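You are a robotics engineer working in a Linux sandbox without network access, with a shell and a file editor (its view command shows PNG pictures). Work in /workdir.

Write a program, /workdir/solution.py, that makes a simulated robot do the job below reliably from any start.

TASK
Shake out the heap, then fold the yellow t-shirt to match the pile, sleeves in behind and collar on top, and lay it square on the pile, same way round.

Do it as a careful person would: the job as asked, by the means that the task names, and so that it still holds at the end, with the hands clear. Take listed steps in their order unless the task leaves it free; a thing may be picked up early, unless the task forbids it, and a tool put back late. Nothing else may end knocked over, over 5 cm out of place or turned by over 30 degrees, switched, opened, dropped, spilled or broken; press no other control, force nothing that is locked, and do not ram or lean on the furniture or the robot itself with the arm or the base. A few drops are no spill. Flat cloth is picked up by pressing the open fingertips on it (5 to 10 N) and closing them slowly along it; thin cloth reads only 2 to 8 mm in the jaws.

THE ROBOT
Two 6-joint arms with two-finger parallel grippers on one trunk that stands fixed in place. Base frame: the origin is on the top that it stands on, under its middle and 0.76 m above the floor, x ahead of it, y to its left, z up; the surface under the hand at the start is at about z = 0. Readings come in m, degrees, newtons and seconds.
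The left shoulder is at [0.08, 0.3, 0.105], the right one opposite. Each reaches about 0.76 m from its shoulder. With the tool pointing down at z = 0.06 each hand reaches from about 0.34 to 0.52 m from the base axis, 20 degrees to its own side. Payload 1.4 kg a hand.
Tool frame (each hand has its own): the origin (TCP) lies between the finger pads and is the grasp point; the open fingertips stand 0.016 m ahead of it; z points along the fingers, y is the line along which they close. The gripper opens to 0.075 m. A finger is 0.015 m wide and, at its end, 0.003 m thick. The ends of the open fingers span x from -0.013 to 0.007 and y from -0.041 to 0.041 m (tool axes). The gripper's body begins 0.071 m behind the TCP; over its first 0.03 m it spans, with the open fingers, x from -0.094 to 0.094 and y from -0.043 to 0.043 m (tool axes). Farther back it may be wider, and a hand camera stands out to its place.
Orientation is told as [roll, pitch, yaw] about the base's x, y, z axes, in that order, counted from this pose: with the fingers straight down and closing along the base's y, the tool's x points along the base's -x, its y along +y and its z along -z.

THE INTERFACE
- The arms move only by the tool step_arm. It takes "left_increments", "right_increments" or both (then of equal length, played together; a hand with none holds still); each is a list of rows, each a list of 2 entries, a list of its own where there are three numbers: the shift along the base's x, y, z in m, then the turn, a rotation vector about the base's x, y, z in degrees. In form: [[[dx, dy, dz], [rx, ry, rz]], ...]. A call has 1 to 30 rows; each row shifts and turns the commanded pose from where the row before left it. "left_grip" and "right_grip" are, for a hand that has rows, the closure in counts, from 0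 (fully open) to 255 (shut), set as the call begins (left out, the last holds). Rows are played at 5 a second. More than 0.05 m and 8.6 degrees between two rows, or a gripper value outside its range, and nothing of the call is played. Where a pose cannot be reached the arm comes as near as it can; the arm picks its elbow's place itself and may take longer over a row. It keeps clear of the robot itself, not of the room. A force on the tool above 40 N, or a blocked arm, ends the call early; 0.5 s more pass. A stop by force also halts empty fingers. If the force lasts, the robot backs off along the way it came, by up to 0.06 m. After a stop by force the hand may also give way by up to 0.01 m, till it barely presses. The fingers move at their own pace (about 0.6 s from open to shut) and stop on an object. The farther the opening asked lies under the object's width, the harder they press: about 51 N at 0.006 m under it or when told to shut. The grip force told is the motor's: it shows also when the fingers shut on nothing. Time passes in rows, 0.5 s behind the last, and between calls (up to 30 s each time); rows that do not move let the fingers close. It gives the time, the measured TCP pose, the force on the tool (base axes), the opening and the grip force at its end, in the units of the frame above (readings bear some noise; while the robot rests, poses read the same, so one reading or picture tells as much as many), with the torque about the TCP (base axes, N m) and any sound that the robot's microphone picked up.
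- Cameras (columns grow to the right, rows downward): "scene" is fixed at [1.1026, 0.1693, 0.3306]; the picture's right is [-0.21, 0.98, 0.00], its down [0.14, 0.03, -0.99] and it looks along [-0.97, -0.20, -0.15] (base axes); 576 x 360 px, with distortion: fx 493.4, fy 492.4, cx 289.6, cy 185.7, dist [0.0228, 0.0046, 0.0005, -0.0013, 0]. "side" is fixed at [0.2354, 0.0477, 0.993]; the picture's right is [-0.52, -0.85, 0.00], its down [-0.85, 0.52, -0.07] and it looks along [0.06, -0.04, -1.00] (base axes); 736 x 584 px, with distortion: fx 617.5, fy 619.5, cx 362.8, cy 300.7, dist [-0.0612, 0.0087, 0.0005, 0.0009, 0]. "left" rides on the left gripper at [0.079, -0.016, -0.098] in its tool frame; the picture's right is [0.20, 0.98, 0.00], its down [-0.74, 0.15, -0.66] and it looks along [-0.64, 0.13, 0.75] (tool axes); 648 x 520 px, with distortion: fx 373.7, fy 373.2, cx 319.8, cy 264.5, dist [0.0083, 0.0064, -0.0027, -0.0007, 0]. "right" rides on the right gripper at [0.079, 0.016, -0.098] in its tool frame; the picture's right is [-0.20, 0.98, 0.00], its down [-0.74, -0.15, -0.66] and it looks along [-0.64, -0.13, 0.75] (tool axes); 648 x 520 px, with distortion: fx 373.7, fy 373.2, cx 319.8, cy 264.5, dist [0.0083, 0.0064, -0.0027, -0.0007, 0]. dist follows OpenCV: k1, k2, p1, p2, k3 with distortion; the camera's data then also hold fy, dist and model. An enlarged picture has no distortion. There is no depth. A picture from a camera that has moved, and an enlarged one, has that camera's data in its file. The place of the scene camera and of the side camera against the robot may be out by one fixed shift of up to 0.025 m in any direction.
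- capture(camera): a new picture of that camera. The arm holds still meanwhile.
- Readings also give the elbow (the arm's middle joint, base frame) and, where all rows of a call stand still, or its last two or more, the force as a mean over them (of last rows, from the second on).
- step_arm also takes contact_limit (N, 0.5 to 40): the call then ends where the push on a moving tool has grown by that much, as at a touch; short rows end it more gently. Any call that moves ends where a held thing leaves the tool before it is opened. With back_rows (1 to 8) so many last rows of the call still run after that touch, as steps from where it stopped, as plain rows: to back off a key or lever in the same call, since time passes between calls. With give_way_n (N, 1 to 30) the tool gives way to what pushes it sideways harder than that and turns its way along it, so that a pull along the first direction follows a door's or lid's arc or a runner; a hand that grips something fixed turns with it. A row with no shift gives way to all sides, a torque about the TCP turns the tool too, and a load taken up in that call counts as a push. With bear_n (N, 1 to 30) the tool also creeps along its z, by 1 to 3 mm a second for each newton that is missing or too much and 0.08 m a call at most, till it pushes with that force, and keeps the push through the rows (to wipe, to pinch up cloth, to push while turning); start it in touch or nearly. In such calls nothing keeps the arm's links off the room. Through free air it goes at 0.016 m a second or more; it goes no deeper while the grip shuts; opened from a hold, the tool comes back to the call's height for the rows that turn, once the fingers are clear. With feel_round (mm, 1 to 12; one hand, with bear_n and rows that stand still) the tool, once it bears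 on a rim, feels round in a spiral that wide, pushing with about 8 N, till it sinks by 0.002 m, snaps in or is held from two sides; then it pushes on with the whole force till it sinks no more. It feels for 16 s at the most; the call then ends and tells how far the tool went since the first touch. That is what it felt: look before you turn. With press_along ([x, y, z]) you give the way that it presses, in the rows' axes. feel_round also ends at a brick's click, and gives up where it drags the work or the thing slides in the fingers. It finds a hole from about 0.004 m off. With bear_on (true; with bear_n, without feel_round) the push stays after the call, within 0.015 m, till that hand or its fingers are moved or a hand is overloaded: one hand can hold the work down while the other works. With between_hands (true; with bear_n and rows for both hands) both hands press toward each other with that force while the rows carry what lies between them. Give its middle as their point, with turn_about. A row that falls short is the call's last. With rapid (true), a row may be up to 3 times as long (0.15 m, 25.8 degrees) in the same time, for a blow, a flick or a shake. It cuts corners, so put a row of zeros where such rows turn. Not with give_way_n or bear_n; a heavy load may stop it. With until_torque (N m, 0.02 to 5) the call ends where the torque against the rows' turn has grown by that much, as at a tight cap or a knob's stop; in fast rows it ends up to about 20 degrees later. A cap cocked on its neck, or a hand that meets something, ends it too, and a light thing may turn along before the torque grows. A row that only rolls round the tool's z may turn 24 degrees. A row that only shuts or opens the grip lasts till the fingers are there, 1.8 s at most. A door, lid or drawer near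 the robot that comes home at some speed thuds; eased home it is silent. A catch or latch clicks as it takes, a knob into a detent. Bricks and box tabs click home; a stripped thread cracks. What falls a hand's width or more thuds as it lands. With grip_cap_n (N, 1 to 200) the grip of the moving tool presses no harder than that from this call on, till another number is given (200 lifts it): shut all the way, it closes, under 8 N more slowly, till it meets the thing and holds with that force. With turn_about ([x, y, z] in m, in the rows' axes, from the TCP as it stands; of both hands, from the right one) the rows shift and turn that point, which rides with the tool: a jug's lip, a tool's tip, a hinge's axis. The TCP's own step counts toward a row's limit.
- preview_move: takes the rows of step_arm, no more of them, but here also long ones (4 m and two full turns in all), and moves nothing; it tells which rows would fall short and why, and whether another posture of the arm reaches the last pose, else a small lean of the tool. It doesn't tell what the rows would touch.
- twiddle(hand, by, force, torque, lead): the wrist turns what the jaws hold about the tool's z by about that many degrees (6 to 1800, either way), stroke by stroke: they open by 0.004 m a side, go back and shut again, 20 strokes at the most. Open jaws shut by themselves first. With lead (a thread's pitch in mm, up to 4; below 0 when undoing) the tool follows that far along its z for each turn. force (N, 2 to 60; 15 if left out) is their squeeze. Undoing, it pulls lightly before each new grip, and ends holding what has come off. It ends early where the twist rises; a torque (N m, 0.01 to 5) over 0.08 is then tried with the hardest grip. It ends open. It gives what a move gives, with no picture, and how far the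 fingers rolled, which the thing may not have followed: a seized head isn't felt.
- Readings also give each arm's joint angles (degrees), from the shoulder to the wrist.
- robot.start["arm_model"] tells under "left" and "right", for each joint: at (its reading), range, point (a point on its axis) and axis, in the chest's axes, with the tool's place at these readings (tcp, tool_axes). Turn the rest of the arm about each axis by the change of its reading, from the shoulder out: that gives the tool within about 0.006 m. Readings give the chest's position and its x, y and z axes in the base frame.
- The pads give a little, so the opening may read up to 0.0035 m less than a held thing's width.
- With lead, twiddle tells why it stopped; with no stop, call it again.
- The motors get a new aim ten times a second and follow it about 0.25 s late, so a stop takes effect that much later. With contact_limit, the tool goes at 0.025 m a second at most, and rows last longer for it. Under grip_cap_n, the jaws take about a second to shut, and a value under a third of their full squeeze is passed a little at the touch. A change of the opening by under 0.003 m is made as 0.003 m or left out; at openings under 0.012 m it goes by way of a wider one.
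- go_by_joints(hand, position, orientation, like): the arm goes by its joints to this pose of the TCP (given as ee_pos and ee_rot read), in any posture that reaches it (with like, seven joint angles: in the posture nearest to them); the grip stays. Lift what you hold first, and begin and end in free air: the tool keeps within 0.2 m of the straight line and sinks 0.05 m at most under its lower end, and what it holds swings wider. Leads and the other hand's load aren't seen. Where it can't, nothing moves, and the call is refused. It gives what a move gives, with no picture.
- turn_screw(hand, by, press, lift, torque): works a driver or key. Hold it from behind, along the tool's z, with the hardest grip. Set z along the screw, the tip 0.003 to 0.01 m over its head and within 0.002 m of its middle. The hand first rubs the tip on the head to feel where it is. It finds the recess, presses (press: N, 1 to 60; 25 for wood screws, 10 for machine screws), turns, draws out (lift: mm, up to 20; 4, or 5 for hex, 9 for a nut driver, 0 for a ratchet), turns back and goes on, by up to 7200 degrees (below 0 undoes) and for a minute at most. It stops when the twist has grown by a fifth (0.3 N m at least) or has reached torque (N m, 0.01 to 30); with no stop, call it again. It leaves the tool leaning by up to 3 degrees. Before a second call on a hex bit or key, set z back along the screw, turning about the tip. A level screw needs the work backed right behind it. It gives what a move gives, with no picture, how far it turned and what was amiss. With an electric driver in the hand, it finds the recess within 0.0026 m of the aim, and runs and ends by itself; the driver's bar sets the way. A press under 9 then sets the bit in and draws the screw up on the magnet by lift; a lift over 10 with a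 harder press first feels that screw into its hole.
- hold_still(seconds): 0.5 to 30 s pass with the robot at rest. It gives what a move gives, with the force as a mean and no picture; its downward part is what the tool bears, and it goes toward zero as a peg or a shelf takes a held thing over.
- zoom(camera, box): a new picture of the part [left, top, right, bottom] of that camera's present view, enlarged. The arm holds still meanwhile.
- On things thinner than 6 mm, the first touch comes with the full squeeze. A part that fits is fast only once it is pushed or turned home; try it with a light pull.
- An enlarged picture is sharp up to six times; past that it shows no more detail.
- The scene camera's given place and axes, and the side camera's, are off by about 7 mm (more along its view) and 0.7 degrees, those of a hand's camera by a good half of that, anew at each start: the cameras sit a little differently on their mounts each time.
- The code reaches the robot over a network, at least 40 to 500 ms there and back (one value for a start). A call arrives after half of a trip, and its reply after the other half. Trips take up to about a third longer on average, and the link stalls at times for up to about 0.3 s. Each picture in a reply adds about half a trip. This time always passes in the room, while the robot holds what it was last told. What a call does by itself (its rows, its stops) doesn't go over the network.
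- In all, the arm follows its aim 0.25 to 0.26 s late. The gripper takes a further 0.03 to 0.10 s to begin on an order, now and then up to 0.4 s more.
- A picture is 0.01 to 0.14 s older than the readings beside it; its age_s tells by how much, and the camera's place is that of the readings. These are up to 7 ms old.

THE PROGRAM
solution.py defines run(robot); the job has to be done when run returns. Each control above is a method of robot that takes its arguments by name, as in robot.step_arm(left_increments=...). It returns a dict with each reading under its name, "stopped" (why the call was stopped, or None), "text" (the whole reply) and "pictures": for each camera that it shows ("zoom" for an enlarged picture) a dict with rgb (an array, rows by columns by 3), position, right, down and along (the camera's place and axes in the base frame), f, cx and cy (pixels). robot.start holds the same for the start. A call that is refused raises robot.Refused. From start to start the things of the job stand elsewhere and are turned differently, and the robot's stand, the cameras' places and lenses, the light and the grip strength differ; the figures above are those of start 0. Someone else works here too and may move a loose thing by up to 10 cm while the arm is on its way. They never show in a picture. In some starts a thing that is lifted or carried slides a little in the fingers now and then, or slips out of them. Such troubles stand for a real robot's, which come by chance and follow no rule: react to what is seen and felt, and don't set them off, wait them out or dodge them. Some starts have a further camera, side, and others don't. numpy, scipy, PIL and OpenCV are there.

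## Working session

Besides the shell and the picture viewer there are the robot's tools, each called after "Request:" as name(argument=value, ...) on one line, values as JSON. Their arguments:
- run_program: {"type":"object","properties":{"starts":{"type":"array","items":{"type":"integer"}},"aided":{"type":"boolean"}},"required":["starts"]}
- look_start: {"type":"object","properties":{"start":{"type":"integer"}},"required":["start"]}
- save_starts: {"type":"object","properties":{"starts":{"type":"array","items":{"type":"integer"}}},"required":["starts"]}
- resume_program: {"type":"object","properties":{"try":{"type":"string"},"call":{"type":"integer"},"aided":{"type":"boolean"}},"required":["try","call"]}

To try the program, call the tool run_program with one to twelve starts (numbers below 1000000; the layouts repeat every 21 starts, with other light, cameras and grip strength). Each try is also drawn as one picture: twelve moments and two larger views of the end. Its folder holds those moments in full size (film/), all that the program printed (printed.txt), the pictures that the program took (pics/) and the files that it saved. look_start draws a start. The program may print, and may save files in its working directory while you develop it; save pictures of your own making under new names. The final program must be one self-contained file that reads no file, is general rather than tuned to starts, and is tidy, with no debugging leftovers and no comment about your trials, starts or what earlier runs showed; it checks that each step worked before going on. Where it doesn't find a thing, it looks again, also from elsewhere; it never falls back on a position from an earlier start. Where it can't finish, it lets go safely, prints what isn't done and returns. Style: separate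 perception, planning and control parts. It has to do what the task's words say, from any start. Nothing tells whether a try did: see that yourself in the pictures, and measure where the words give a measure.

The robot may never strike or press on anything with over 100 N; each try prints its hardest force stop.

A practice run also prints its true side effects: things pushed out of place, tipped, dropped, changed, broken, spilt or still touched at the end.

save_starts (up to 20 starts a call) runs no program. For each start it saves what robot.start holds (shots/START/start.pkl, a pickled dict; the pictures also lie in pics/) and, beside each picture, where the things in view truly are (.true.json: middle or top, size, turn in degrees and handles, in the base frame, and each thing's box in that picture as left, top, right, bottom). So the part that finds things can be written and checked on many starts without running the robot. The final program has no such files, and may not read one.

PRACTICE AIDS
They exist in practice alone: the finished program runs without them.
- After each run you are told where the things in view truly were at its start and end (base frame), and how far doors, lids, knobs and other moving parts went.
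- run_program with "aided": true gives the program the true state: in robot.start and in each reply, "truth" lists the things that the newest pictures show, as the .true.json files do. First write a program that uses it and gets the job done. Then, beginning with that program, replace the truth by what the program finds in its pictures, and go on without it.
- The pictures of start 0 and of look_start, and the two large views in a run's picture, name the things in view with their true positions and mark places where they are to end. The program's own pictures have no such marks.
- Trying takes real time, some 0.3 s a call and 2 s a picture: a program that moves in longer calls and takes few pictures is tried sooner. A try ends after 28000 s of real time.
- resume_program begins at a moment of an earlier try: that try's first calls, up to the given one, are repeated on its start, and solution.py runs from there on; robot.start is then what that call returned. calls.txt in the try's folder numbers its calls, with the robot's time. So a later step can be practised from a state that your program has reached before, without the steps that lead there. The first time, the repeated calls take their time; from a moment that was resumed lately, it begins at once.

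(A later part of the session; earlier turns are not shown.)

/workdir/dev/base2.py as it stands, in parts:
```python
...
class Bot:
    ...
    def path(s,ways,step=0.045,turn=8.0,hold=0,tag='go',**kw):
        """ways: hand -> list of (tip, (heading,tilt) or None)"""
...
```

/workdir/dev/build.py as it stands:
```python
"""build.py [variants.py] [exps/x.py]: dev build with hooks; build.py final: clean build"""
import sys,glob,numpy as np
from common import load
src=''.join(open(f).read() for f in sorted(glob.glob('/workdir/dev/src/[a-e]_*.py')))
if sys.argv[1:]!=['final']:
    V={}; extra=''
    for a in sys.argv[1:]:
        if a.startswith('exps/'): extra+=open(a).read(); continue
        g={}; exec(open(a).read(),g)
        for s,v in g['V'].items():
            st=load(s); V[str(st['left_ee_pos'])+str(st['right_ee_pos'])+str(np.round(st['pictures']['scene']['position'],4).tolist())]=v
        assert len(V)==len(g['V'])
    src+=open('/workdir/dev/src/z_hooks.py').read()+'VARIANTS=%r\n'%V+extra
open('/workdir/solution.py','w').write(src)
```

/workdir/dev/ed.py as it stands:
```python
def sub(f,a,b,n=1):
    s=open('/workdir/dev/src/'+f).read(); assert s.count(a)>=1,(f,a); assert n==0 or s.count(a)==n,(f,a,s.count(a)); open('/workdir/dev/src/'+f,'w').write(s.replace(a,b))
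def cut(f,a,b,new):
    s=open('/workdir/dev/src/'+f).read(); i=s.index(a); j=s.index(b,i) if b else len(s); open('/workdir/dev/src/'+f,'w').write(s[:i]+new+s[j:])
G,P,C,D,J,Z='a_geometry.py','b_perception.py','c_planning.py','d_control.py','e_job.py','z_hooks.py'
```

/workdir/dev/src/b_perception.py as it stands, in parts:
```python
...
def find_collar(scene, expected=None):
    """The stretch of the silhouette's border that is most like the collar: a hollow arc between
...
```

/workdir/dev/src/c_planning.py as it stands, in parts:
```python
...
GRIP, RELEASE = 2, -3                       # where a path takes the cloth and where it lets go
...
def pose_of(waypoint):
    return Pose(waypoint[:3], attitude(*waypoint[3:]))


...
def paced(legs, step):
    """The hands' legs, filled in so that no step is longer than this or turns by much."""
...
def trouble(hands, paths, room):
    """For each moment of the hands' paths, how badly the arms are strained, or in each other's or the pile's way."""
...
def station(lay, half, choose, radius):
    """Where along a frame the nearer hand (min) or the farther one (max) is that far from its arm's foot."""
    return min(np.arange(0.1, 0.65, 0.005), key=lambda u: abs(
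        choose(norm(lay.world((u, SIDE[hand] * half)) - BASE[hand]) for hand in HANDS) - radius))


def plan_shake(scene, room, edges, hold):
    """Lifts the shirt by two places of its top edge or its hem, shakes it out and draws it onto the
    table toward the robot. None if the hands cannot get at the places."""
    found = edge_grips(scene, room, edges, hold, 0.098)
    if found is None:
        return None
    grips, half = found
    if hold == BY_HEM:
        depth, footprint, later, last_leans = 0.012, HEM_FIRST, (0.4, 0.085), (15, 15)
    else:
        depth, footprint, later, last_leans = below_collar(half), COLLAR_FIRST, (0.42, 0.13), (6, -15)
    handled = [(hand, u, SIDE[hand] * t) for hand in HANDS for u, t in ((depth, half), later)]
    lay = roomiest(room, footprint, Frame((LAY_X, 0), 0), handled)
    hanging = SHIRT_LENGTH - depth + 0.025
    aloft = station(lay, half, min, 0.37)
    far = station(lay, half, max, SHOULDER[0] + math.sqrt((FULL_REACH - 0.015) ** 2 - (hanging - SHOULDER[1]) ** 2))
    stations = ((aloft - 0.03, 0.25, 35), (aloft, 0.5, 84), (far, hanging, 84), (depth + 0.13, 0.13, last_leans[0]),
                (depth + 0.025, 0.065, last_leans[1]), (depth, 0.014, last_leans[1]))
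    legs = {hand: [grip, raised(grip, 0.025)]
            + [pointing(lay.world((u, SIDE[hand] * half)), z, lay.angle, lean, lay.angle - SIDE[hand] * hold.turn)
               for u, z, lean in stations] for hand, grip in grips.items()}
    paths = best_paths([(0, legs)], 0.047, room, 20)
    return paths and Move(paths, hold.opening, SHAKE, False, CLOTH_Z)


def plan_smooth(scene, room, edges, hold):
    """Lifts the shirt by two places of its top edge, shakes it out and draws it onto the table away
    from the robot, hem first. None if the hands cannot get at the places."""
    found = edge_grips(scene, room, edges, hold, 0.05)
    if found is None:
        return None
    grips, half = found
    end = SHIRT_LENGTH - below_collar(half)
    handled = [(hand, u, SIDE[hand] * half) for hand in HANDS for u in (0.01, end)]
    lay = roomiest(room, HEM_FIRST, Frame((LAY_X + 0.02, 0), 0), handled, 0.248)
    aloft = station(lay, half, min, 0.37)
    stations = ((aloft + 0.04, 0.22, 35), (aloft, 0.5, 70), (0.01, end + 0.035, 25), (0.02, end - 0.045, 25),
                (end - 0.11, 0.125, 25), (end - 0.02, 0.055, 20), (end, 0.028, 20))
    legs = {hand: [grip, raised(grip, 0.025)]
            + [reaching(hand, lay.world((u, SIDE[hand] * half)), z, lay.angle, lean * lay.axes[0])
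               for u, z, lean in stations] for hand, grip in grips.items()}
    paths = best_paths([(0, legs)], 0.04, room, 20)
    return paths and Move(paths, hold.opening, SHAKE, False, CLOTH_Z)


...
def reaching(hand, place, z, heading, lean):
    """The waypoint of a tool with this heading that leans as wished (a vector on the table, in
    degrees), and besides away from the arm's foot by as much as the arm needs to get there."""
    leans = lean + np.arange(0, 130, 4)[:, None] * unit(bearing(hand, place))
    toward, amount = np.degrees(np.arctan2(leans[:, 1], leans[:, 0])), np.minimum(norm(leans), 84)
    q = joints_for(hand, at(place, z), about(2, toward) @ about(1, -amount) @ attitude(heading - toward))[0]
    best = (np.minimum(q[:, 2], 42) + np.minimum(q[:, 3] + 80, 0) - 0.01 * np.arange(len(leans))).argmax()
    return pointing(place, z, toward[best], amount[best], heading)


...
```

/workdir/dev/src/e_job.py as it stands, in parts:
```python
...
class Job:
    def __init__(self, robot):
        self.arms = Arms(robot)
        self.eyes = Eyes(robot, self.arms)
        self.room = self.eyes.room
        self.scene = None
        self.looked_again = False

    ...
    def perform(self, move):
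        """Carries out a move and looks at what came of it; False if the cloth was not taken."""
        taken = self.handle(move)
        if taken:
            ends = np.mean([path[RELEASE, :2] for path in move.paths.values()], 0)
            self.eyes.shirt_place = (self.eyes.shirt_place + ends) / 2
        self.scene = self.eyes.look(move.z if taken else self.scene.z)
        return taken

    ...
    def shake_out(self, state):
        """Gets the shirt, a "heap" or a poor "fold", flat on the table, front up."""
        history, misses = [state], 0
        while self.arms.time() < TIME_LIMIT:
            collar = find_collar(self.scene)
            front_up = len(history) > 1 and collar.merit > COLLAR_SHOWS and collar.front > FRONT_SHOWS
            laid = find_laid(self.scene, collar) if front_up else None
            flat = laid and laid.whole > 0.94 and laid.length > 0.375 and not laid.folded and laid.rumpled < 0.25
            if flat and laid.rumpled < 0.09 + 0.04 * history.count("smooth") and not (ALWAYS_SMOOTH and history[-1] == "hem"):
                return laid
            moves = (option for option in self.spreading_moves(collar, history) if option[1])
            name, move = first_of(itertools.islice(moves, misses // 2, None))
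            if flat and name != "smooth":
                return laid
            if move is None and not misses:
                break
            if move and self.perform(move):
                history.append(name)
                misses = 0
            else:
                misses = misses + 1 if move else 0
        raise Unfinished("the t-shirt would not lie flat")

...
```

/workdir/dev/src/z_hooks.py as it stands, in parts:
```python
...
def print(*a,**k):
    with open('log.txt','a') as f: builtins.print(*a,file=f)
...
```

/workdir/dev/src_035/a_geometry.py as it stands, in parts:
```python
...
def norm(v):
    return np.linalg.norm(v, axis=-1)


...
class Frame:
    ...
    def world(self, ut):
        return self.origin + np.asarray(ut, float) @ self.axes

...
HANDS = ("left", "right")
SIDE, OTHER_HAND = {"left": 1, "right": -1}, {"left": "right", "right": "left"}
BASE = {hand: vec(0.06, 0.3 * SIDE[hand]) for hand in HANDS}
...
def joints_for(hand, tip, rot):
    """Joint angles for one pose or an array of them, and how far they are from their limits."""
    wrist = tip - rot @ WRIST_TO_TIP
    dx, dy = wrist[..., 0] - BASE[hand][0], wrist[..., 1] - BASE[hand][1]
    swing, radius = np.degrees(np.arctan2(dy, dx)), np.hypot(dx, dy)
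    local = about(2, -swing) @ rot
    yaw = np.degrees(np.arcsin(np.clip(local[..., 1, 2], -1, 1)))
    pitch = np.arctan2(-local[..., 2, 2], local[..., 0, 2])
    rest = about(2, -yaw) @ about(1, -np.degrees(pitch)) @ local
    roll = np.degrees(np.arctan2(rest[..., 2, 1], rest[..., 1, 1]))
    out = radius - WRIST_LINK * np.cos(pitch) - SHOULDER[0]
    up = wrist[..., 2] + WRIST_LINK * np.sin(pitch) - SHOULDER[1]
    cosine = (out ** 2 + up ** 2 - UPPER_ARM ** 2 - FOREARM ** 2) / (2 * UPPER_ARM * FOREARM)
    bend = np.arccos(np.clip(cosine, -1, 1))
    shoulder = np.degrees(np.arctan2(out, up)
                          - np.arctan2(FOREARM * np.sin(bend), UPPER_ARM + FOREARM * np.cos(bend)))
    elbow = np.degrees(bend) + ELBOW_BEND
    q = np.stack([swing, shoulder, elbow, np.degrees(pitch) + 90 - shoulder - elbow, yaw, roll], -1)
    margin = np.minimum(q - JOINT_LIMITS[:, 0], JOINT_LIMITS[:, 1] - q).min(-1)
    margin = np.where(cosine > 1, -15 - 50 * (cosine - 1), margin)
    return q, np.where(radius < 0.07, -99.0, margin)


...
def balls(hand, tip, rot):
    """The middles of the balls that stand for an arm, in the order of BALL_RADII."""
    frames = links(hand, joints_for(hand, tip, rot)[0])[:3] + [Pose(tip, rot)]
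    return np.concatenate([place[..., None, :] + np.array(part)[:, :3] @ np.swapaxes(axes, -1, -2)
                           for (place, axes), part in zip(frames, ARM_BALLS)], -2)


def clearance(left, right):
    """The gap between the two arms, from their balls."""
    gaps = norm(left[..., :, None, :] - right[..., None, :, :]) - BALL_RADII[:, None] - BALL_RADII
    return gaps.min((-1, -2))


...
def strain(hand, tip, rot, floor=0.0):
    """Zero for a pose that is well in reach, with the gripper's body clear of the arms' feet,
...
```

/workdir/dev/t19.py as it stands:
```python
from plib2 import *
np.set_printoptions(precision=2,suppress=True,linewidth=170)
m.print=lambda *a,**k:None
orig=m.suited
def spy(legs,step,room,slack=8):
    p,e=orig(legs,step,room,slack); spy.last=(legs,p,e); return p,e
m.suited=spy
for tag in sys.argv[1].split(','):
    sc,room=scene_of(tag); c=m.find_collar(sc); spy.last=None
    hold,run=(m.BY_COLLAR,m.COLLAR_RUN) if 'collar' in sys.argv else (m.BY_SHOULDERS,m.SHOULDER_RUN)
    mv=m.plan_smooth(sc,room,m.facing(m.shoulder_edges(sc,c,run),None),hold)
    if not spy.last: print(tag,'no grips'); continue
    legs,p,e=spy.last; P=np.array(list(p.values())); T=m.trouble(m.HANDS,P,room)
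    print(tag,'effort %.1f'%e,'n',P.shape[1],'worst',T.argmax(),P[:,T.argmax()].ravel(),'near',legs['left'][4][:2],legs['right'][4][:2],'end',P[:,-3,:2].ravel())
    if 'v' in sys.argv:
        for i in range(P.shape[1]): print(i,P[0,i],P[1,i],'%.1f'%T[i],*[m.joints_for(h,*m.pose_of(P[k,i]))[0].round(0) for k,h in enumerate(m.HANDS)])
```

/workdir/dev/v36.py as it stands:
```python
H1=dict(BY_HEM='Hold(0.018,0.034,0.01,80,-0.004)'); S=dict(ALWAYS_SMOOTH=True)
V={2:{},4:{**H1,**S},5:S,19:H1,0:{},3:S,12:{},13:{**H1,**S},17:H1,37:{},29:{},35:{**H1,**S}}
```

```bash
cd /workdir/dev; python3 - <<'E'
from ed import *
sub(C,"stations = ((aloft + 0.04, 0.22, 35), (aloft, 0.5, 70), (0.01, end + 0.035, 25), (0.02, end - 0.045, 25),","stations = ((aloft + 0.04, 0.22, 25), (aloft, 0.49, 25), (0.01, end + 0.035, 25), (0.02, end - 0.045, 25),")
sub(J,'''            self.eyes.shirt_place = (self.eyes.shirt_place + ends) / 2
''','''            self.eyes.shirt_place = (self.eyes.shirt_place + self.let_go) / 2
''')
sub(J,"            ends = np.mean([path[RELEASE","            self.let_go = np.mean([path[RELEASE")
sub(J,"        self.scene = None\n","        self.scene = self.let_go = None\n")
sub(J,'''            collar = find_collar(self.scene)
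            front_up''','''            collar = find_collar(self.scene, self.let_go if history[-1] in ("smooth", "collar") else None)
            front_up''')
E
python3 build.py v36.py;  python3 t19.py 029/2:48,029/3:44,029/12:47,029/34:61,029/39:58,023/22:44,023/21:44,029/16:75,029/27:47,023/33:43,023/28:62 | cut -c1-220; python3 t19.py 029/2:91,029/3:110,029/26:96,029/39:93,029/19:76,029/34:91 collar | cut -c1-220
```

```text
029/2:48 effort 0.2 n 47 worst 46 [ 0.61  0.11  0.14  0.95 36.18 -6.07  0.61 -0.11  0.14 -0.95 36.19  6.03] near [0.21 0.11] [ 0.21 -0.11] end [ 0.61  0.11  0.61 -0.11]
029/3:44 effort 0.6 n 54 worst 0 [  0.35   0.11   0.13 -75.81  10.76  -4.09   0.18   0.08   0.13 -45.58  -0.15  10.53] near [0.2 0.1] [ 0.14 -0.07] end [ 0.58 -0.02  0.53 -0.19]
029/12:47 effort 527.2 n 51 worst 28 [  0.28   0.08   0.46 -16.13 118.55 -42.8    0.19  -0.09   0.46 -34.58  19.41  74.53] near [0.21 0.11] [ 0.12 -0.06] end [ 0.57 -0.07  0.48 -0.24]
029/34:61 effort 325.1 n 50 worst 26 [  0.32   0.06   0.46 -20.64 110.69 -39.93   0.22  -0.12   0.46 -40.71  23.83  74.86] near [0.22 0.12] [ 0.12 -0.07] end [ 0.57 -0.09  0.46 -0.27]
029/39:58 effort 0.2 n 49 worst 0 [ 0.5   0.09  0.13 -2.88 18.7  -1.64  0.49 -0.12  0.13 -2.25 15.84  1.31] near [0.23 0.13] [ 0.17 -0.08] end [ 0.61  0.03  0.56 -0.18]
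023/22:44 effort 323.2 n 50 worst 27 [  0.27   0.06   0.46 -15.01 105.27 -51.05   0.19  -0.1    0.46 -31.4   17.84  81.32] near [0.2 0.1] [ 0.12 -0.06] end [ 0.56 -0.09  0.48 -0.25]
023/21:44 effort 0.2 n 49 worst 0 [  0.47   0.04   0.13 -15.3   15.79  -6.36   0.42  -0.14   0.13 -16.25   3.9    3.43] near [0.2 0.1] [ 0.14 -0.07] end [ 0.58 -0.04  0.51 -0.22]
029/16:75 effort 0.5 n 49 worst 0 [ 0.52  0.09  0.13 -2.72 21.85 -4.09  0.52 -0.12  0.13 -2.3  20.31  4.99] near [0.22 0.12] [ 0.16 -0.08] end [ 0.6   0.01  0.55 -0.19]
029/27:47 effort 0.4 n 47 worst 30 [  0.22   0.11   0.36   2.13  41.14 -28.03   0.22  -0.11   0.36  -3.07  42.88  26.7 ] near [0.21 0.11] [ 0.21 -0.11] end [ 0.61  0.11  0.61 -0.11]
023/33:43 effort 529.7 n 51 worst 30 [  0.24   0.13   0.44 -24.37  87.91 -20.84   0.12  -0.06   0.44 -23.46 -22.5  134.2 ] near [0.24 0.13] [ 0.12 -0.06] end [ 0.58 -0.06  0.47 -0.26]
023/28:62 effort 6.3 n 49 worst 0 [  0.5    0.05   0.13 -14.6   67.66 -20.54   0.45  -0.15   0.13 -19.25  47.4   44.46] near [0.22 0.12] [ 0.14 -0.07] end [ 0.59 -0.04  0.5  -0.23]
029/2:91 effort 1.9 n 48 worst 2 [  0.58   0.02   0.   -25.12  41.21  -0.13   0.56  -0.09   0.    -0.48  20.77   0.17] near [0.16 0.05] [ 0.16 -0.07] end [ 0.58  0.05  0.58 -0.07]
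029/3:110 effort 3.1 n 48 worst 2 [  0.53   0.02   0.   -26.32  41.26  -0.02   0.52  -0.08   0.     3.97  14.86   0.24] near [0.15 0.04] [ 0.13 -0.07] end [ 0.57 -0.    0.56 -0.11]
029/26:96 effort 1.7 n 45 worst 2 [  0.4    0.04   0.     4.17   2.87  -0.15   0.39  -0.08   0.   -26.05 -19.97   0.09] near [0.16 0.06] [ 0.16 -0.06] end [ 0.58  0.06  0.58 -0.06]
029/39:93 effort 2.0 n 46 worst 2 [  0.4    0.04   0.    25.94 -20.2   -0.21   0.39  -0.07   0.    -6.49   1.62   0.12] near [0.15 0.05] [ 0.15 -0.07] end [ 0.57  0.05  0.57 -0.07]
029/19:76 effort 3.6 n 48 worst 2 [  0.55  -0.06   0.   -38.86  41.91  -0.1    0.52  -0.16   0.   -26.46   5.83   0.38] near [0.15 0.04] [ 0.15 -0.06] end [ 0.57  0.04  0.57 -0.06]
029/34:91 no grips
```

```bash
cd /workdir/dev; cat >> t19.py <<'E'
    if 'w' in sys.argv:
        L=np.array(list(legs.values())); T=m.trouble(m.HANDS,L,room)
        for i in range(L.shape[1]): print(i,L[0,i],L[1,i],'%.1f'%T[i],*[m.joints_for(h,*m.pose_of(L[k,i]))[0].round(0) for k,h in enumerate(m.HANDS)],'gap %.3f'%m.clearance(*[m.balls(h,*m.pose_of(L[k,i])) for k,h in enumerate(m.HANDS)]),[round(float(m.strain(h,*m.pose_of(L[k,i]))),1) for k,h in enumerate(m.HANDS)])
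        W=m.paced(legs,0.04); T=m.trouble(m.HANDS,W,room); print(T.round(0))
E
python3 t19.py 029/12:47 w | cut -c1-250
```

```text
029/12:47 effort 527.2 n 51 worst 28 [  0.28   0.08   0.46 -16.13 118.55 -42.8    0.19  -0.09   0.46 -34.58  19.41  74.53] near [0.21 0.11] [ 0.12 -0.06] end [ 0.57 -0.07  0.48 -0.24]
0 [0.46 0.03 0.   0.09 6.   0.  ] [ 0.46 -0.15  0.    0.09  0.    0.  ] 0.3 [-32.  58.  43.  74.   3. -32.] [18. 48. 62. 70.  0. 18.] gap 0.076 [0.0, 0.0]
1 [0.46 0.03 0.03 0.09 6.   0.  ] [ 0.46 -0.15  0.03  0.09  0.    0.  ] 16.9 [-32.  59.  34.  81.   3. -32.] [18. 47. 57. 76.  0. 18.] gap 0.076 [0.0, 0.0]
2 [  0.54  -0.06   0.22 -22.71  56.44  -7.98] [  0.45  -0.23   0.22 -27.    25.     0.  ] 7.4 [-37.  33.  55.  35.   4.  -8.] [ 14.  24.  50.  87. -16.  38.] gap 0.103 [0.0, 2.7]
3 [  0.51  -0.04   0.49 -27.    25.     0.  ] [  0.42  -0.21   0.49 -65.47  58.71  63.63] 23547.7 [-38.  37.  14. 105.   5. -10.] [ 19.  -4.  49.  59. -17.  33.] gap 0.136 [153.3, 0.0]
4 [  0.21   0.11   0.45 -11.11  60.13 -27.11] [  0.12  -0.06   0.45 -33.04  10.55  59.51] 57.3 [-58. -15.  47.  85.  15. -22.] [ 91. -17.  53.  92. -34. 101.] gap 0.153 [1.0, 7.5]
5 [  0.22   0.11   0.37 -24.31  39.65  -7.44] [  0.13  -0.07   0.37 -32.95  17.78  36.76] 919.2 [-55.  -4.  45. 100.  12. -24.] [ 86.  -7.  51. 109. -30. 106.] gap 0.142 [15.9, 25.8]
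6 [  0.47  -0.02   0.12 -26.79  28.93  -0.82] [  0.39  -0.19   0.12 -27.    25.     0.  ] 0.0 [-39.  41.  47.  63.   5. -10.] [ 23.   5.  96.  62. -19.  47.] gap 0.075 [0.0, 0.0]
7 [  0.55  -0.06   0.06 -25.62  39.72  -3.82] [  0.47  -0.24   0.06 -27.    20.    -0.  ] 0.0 [-37.  52.  49.  39.   3.  -8.] [ 11.  23.  89.  52. -12.  36.] gap 0.094 [0.0, 0.0]
8 [  0.57  -0.07   0.03 -25.14  43.67  -4.64] [  0.48  -0.24   0.03 -27.    20.    -0.  ] 0.0 [-36.  54.  54.  28.   3.  -8.] [  9.  27.  89.  47. -12.  35.] gap 0.097 [0.0, 0.0]
[    0.    17.     0.     0.     0.     0.     0.     0.     7.     0.   761.  1485.  2543.  3989.  5875.  8252. 11167. 14664. 18779. 23548. 16991. 11862.  7965.  5104.
  3088.  1738.   905.   262.    57.   190.   386.   617.   919.   352.   136.    48.     7.     0.     0.     0.     0.     0.     0.     0.     0.     0.     0.]
```

```bash
cd /workdir/dev; python3 - <<'E'
from ed import *
sub(C,"np.minimum(q[:, 3] + 80, 0) - 0.01","np.minimum(80 - np.abs(q[:, 3]), 0) - 0.01")
sub(C,'''    """Where along a frame the nearer hand (min) or the farther one (max) is that far from its arm's foot."""
    return min(np.arange(0.1, 0.65, 0.005), key=lambda u: abs(
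        choose(norm(lay.world((u, SIDE[hand] * half)) - BASE[hand]) for hand in HANDS) - radius))''','''    """Where along a frame the least, the mean or the most of the hands' reaches, as chosen, is the radius."""
    return min(np.arange(0.1, 0.65, 0.005), key=lambda u: abs(
        choose([norm(lay.world((u, SIDE[hand] * half)) - BASE[hand]) for hand in HANDS]) - radius))''')
sub(C,'''    aloft = station(lay, half, min, 0.37)
    stations = ((aloft + 0.04''','''    aloft = station(lay, half, np.mean, 0.38)
    stations = ((aloft + 0.04''')
E
python3 build.py v36.py;  python3 t19.py 029/2:48,029/3:44,029/12:47,029/34:61,029/39:58,023/22:44,023/21:44,029/16:75,029/27:47,023/33:43,023/28:62 | cut -c1-220; python3 t19.py 029/2:91,029/3:110,029/39:93 collar | cut -c1-220
```

```text
029/2:48 effort 0.2 n 45 worst 0 [ 0.54  0.08  0.13 -7.76 26.6  -1.53  0.52 -0.14  0.13 -4.34 18.55 -0.06] near [0.21 0.11] [ 0.21 -0.11] end [ 0.61  0.11  0.61 -0.11]
029/3:44 effort 0.6 n 50 worst 0 [  0.35   0.11   0.13 -76.17   9.19  -3.64   0.18   0.08   0.13 -45.88  -1.68  10.75] near [0.2 0.1] [ 0.14 -0.07] end [ 0.58 -0.02  0.53 -0.19]
029/12:47 effort 0.1 n 47 worst 0 [ 0.46  0.03  0.13  0.43 22.98 -0.13  0.46 -0.15  0.13 -0.08  9.64  1.78] near [0.21 0.11] [ 0.12 -0.06] end [ 0.57 -0.07  0.48 -0.24]
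029/34:61 effort 333.8 n 46 worst 24 [  0.28   0.08   0.46  -5.19  69.63 -33.66   0.17  -0.1    0.46 -41.21  17.23  65.1 ] near [0.22 0.12] [ 0.12 -0.07] end [ 0.57 -0.09  0.46 -0.27]
029/39:58 effort 0.1 n 44 worst 43 [  0.61   0.03   0.14 -12.67  43.28  -7.85   0.56  -0.18   0.14 -14.7   26.93   2.08] near [0.23 0.13] [ 0.17 -0.08] end [ 0.61  0.03  0.56 -0.18]
023/22:44 effort 0.1 n 47 worst 46 [  0.56  -0.09   0.14 -25.05  47.12  -5.85   0.48  -0.25   0.14 -27.    20.     0.  ] near [0.2 0.1] [ 0.12 -0.06] end [ 0.56 -0.09  0.48 -0.25]
023/21:44 effort 0.1 n 47 worst 0 [  0.47   0.04   0.13 -15.84  18.15   1.59   0.42  -0.14   0.13 -15.98   5.25   1.94] near [0.2 0.1] [ 0.14 -0.07] end [ 0.58 -0.04  0.51 -0.22]
029/16:75 effort 0.4 n 45 worst 0 [ 0.52  0.09  0.13 -2.83 30.53  0.35  0.52 -0.12  0.13 -5.03 21.16 -1.21] near [0.22 0.12] [ 0.16 -0.08] end [ 0.6   0.01  0.55 -0.19]
029/27:47 effort 0.1 n 45 worst 0 [ 0.52  0.09  0.13 -0.1  28.59  0.83  0.52 -0.12  0.13  0.69 19.05  2.52] near [0.21 0.11] [ 0.21 -0.11] end [ 0.61  0.11  0.61 -0.11]
023/33:43 effort 1.0 n 45 worst 42 [  0.58  -0.06   0.03 -28.98  47.32  -3.55   0.47  -0.26   0.03 -26.43  17.93  -0.38] near [0.24 0.13] [ 0.12 -0.06] end [ 0.58 -0.06  0.47 -0.26]
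023/28:62 effort 0.2 n 47 worst 46 [  0.59  -0.04   0.14 -22.21  45.29  -8.51   0.5   -0.23   0.14 -24.    20.    -0.  ] near [0.22 0.12] [ 0.14 -0.07] end [ 0.59 -0.04  0.5  -0.23]
029/2:91 effort 1.8 n 45 worst 2 [  0.58   0.02   0.   -26.16  41.35  -0.06   0.56  -0.09   0.     1.62  24.28   0.11] near [0.16 0.05] [ 0.16 -0.07] end [ 0.58  0.05  0.58 -0.07]
029/3:110 effort 3.2 n 47 worst 2 [  0.53   0.02   0.   -25.52  41.59  -0.09   0.52  -0.08   0.     2.28  13.42   0.24] near [0.15 0.04] [ 0.13 -0.07] end [ 0.57 -0.    0.56 -0.11]
029/39:93 effort 1.9 n 44 worst 2 [  0.4    0.04   0.    26.73 -20.76  -0.19   0.39  -0.07   0.    -6.02   2.56   0.09] near [0.15 0.05] [ 0.15 -0.07] end [ 0.57  0.05  0.57 -0.07]
```

```bash
cd /workdir/dev; python3 - <<'E'
from ed import *
sub(G,"return q, np.where(radius < 0.07, -99.0, margin)","return q, np.minimum(margin, 1000 * (radius - 0.07))")
E
python3 build.py v36.py;  python3 t19.py 029/34:61,029/12:47,023/33:43,029/2:48 | cut -c1-220; (python3 fake3.py 13 > out/f_a.txt 2>&1 &  python3 fake3.py 5 > out/f_b.txt 2>&1; wait); cat out/f_a.txt out/f_b.txt | cut -c1-330
```

```text
029/34:61 effort 1.6 n 46 worst 24 [  0.28   0.08   0.46  -5.19  69.63 -33.66   0.17  -0.1    0.46 -32.08  15.15  60.85] near [0.22 0.12] [ 0.12 -0.07] end [ 0.57 -0.09  0.46 -0.27]
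029/12:47 effort 0.1 n 47 worst 0 [ 0.46  0.03  0.13  0.43 22.98 -0.13  0.46 -0.15  0.13 -0.08  9.64  1.78] near [0.21 0.11] [ 0.12 -0.06] end [ 0.57 -0.07  0.48 -0.24]
023/33:43 effort 1.1 n 45 worst 42 [  0.58  -0.06   0.03 -29.    47.78  -2.97   0.47  -0.26   0.03 -27.84  18.79  -0.23] near [0.24 0.13] [ 0.12 -0.06] end [ 0.58 -0.06  0.47 -0.26]
029/2:48 effort 0.2 n 45 worst 0 [ 0.54  0.08  0.13 -7.76 26.6  -1.53  0.52 -0.14  0.13 -4.34 18.55 -0.06] near [0.21 0.11] [ 0.21 -0.11] end [ 0.61  0.11  0.61 -0.11]
13 t=187 draw shake ([0.14, 0.07], -30) hem ([0.54, -0.13], 162) smooth ([0.55, -0.2], 150) tuck tuck halve([0.49, -0.16], 150) carry([-0.014, 0.008], 2) []
       (0, 1, 'r row 29 [0.22 0.23 0.47] margin 32 jump 28 crowd 0')
       (5, 13, 'r row 9 [ 0.22 -0.13  0.47] margin -5 jump 15 crowd 0')
       (7, 1, 'r row 8 [ 0.53 -0.15  0.14] margin 25 jump 25 crowd 0')
5 t=165 draw shake ([0.17, -0.04], 6) hem ([0.6, 0.0], -180) smooth ([0.66, 0.0], -180) tuck tuck halve([0.59, 0.0], -180) carry([-0.002, -0.002], 0) []
```

```bash
cd /workdir; ls; wc -l solution.py dev/src/*.py; cat dev/v36.py
```

```text
dev
pics
runs
shots
solution.py
start0
  1826 solution.py
   223 dev/src/a_geometry.py
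   602 dev/src/b_perception.py
   460 dev/src/c_planning.py
   222 dev/src/d_control.py
   226 dev/src/e_job.py
    92 dev/src/z_hooks.py
  3651 total
H1=dict(BY_HEM='Hold(0.018,0.034,0.01,80,-0.004)'); S=dict(ALWAYS_SMOOTH=True)
V={2:{},4:{**H1,**S},5:S,19:H1,0:{},3:S,12:{},13:{**H1,**S},17:H1,37:{},29:{},35:{**H1,**S}}
```

```bash
cd /workdir/dev; cat src/e_job.py
```

```text
# ======================================================================================
# The job
# ======================================================================================

PATIENCE, TIME_LIMIT = 520, 760             # till when a poor fold is done over, and till when anything is
ALWAYS_SMOOTH = False


def facing(places, turned_over):
    """Two places of an edge, left and right as one looks into the cloth, in the order for the left hand
    and the right one: so that the shirt is turned over or not, or as they are nearest if that is None."""
    if turned_over is None:
        turned_over = places[0][1] < places[1][1]
    return places[::-1] if turned_over else places


def first_of(moves):
    """The first of some (name, move) that could be planned, or two Nones."""
    return next(((name, move) for name, move in moves if move), (None, None))


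class Job:
    def __init__(self, robot):
        self.arms = Arms(robot)
        self.eyes = Eyes(robot, self.arms)
        self.room = self.eyes.room
        self.scene = self.let_go = None
        self.looked_again = False

    def patient(self):
        return self.arms.time() < PATIENCE

    def perform(self, move):
        """Carries out a move and looks at what came of it; False if the cloth was not taken."""
        taken = self.handle(move)
        if taken:
            self.let_go = np.mean([path[RELEASE, :2] for path in move.paths.values()], 0)
            self.eyes.shirt_place = (self.eyes.shirt_place + self.let_go) / 2
        self.scene = self.eyes.look(move.z if taken else self.scene.z)
        return taken

    def take(self, move):
        """Pinches the cloth at the move's grips, as the hands' cameras correct them. Gives the
        corrections, or None if the cloth is not in the hands."""
        arms, hands = self.arms, list(move.paths)
        if not arms.hover(move.paths, move.opening):
            return None
        seen = self.eyes.offsets(self.scene, {hand: path[GRIP, :2] for hand, path in move.paths.items()})
        self.looked_again = len(seen) < len(hands) and not self.looked_again
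        if self.looked_again:
            return None
        offsets = {hand: seen.get(hand, np.zeros(2)) for hand in hands}
        grips = {hand: path[GRIP] + way(offsets[hand], 0, 0) for hand, path in move.paths.items()}
        if not arms.pinch(grips, LIGHT):
            missed = {hand: grips[hand] + way(0.01 * inward_at(self.scene, move.paths[hand][GRIP, :2]), 0, 0)
                      for hand in hands if not arms.holding([hand])}
            arms.play({hand: [pose_of(raised(grip, 0.03))] for hand, grip in missed.items()}, move.opening + 0.01, pause=2)
            arms.pinch(missed, FIRM)
        if arms.holding(hands):
            return offsets
        arms.release({hand: path[GRIP::-1] for hand, path in move.paths.items()}, move.opening)
        return None

    def handle(self, move):
        arms, hands = self.arms, list(move.paths)
        offsets = self.take(move)
        if offsets is None:
            return False
        paths = {}
        for hand, path in move.paths.items():
            sag = np.clip(arms.pose(hand).tip[2] - path[GRIP, 2] - 0.006, -0.005, 0.01)
            paths[hand] = path[GRIP + 1:RELEASE + 1] + move.rides * way(offsets[hand], sag, 0)
        if move.aloft != GO_ON:
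            heights = paths[hands[0]][:, 2]
            top = np.flatnonzero(heights > heights.max() - 0.001)[-1] + 1
            if arms.carry({hand: path[:top] for hand, path in paths.items()}) and move.aloft == SHAKE:
                arms.shake(hands)
            paths = {hand: path[top:] for hand, path in paths.items()}
        arms.carry(paths)
        arms.release({hand: path[RELEASE:] for hand, path in move.paths.items()}, move.opening, move.spread)
        return True

    def spreading_moves(self, collar, history):
        """The moves that may get the shirt flatter, most promising first, each with its name."""
        scene, room = self.scene, self.room
        collar_shows = collar.merit > COLLAR_SHOWS and history[-1] != "heap"
        back_up = collar.front < FRONT_SHOWS if collar_shows else None
        collar_far = collar_shows and abs(wrap(collar.frame.angle - 180)) < 70
        edges = find_edges(scene, collar) if scene.area > 0.075 and history[-1] != "fold" else []
        if history[-1] == "draw":
            yield "ends", plan_shake(scene, room, end_edges(scene, room), BY_TOP)
        if history[-1] == "fold":
            if collar_shows:
                yield "collar", plan_smooth(scene, room, facing(shoulder_edges(scene, collar, COLLAR_RUN), None), BY_COLLAR)
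        elif collar_far and not back_up and history[-2:] != ["smooth"] * 2:
            yield "smooth", plan_smooth(scene, room, facing(shoulder_edges(scene, collar), None), BY_SHOULDERS)
        if edges and edges[0].merit > HEM_SHOWS and history[-2:] != ["hem"] * 2:
            yield "hem", plan_shake(scene, room, facing(edges[0].ends, back_up), BY_HEM)
            if back_up:
                for flank in flank_edges(scene, collar):
                    yield "flank", plan_shake(scene, room, facing(flank, None), BY_HEM)
        if collar_shows and history[-1] != "fold" and "shoulders" not in history[-2:]:
            yield "shoulders", plan_shake(scene, room, facing(shoulder_edges(scene, collar), None), BY_TOP)
        if "edge" not in history[-2:]:
            for edge in edges[:2]:
                yield "edge", plan_shake(scene, room, facing(edge.ends, None), BY_HEM)
        favoured = {"heap": (0, 0), "draw": (-4, 5)}.get(history[-1], (-4, -5))
        yield "draw", plan_draw(scene, room, vec(*favoured))

    def shake_out(self, state):
        """Gets the shirt, a "heap" or a poor "fold", flat on the table, front up."""
        history, misses = [state], 0
        while self.arms.time() < TIME_LIMIT:
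            collar = find_collar(self.scene, self.let_go if history[-1] in ("smooth", "collar") else None)
            front_up = len(history) > 1 and collar.merit > COLLAR_SHOWS and collar.front > FRONT_SHOWS
            laid = find_laid(self.scene, collar) if front_up else None
            flat = laid and laid.whole > 0.94 and laid.length > 0.375 and not laid.folded and laid.rumpled < 0.25
            if flat and laid.rumpled < 0.09 + 0.04 * history.count("smooth") and not (ALWAYS_SMOOTH and history[-1] == "hem"):
                return laid
            moves = (option for option in self.spreading_moves(collar, history) if option[1])
            name, move = first_of(itertools.islice(moves, misses // 2, None))
            if flat and name != "smooth":
                return laid
            if move is None and not misses:
                break
            if move and self.perform(move):
                history.append(name)
                misses = 0
            else:
                misses = misses + 1 if move else 0
        raise Unfinished("the t-shirt would not lie flat")

    def strip_near(self, place):
        """The shirt at full length with its collar near this place, or None."""
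        collar = find_collar(self.scene, place)
        return find_laid(self.scene, collar) if collar.merit > COLLAR_SHOWS else None

    def tuck_sides(self, laid):
        """Folds both sides behind the body. Gives the strip as it then lies, or None if that goes wrong."""
        for _ in range(5):
            sides = [side for side in (1, -1) if side not in laid.folded or laid.wide[side] > 0.04]
            if not sides:
                worst = max(*laid.wide.values(), *laid.narrow.values())
                return laid if worst < 0.025 or not self.patient() else None
            plan = plan_tuck(self.scene, self.room, laid, sides)
            if plan is None:
                return None
            self.perform(plan[0])
            laid = self.strip_near(plan[1])
            if laid is None:
                return None
        return None

    def halve(self, laid):
        """Folds the strip in half. Gives the direction in which it then lies, or None if that goes wrong."""
        for _ in range(3):
            move = laid and plan_halve(self.scene, self.room, laid)
            if move is None:
                return None
            if self.perform(move):
                return laid.frame.angle
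            laid = self.strip_near(laid.frame.origin)
        return None

    def carrying_moves(self, package, pile):
        """The moves that bring the folded shirt nearer to lying on the pile, best first, each with its goal."""
        scene, room = self.scene, self.room
        yield pile, plan_carry(scene, room, package, pile, PILE_TOP)
        turned, near = halfway(room, pile), norm(pile.world(FOLDED_MIDDLE)) < BOTH_REACH
        if near and scene.z < PILE_TOP and abs(wrap(package.frame.angle - turned.angle)) > 35:
            yield turned, plan_carry(scene, room, package, turned, 0)
        yield pile, plan_lift(scene, room, package, pile, PILE_TOP)

    def stack(self, angle):
        """Gets the folded shirt, which lies in about this direction, square on the pile; False if it
        is not neat then."""
        pile = None
        for tries_left in range(5, -1, -1):
            on_pile = self.scene.z > PILE_TOP
            if not on_pile:
                pile = self.eyes.find_pile(self.scene)
            package = find_package(self.scene, angle)
            if on_pile and untidiness(package) < 1 and off_square(self.scene, package, pile) < 1:
                pile_stands(self.scene, pile)
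                return True
            if untidiness(package) > (1 if on_pile else 1.1 if self.patient() else 2.5) or not tries_left:
                break
            goal, move = first_of(self.carrying_moves(package, pile))
            if move is None:
                break
            shift = self.eyes.shift
            angle = goal.angle if self.perform(move) else package.frame.angle
            pile = Frame(pile.origin + self.eyes.shift - shift, pile.angle)
        if on_pile and self.patient():
            self.take_off(package)
        return False

    def take_off(self, package):
        """Brings a poorly folded shirt from the pile to the table, if it is still in one piece."""
        scene, room = self.scene, self.room
        if package.misfit < 0.015:
            goal = halfway(room, package.frame, 40)
            move = plan_carry(scene, room, package, goal, 0) or plan_lift(scene, room, package, goal, 0)
            if move:
                self.perform(move)

    def do(self):
        self.scene = self.eyes.look(survey=True)
        state = "heap"
        while state == "heap" or self.patient():
            strip = self.tuck_sides(self.shake_out(state))
            angle = strip and self.halve(strip)
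            if angle is not None and self.stack(angle):
                return
            state = "fold"
        raise Unfinished("the t-shirt does not lie neatly on the pile")


def run(robot):
    job = Job(robot)
    try:
        job.do()
    except Unfinished as reason:
        print("Not done:", reason)
```

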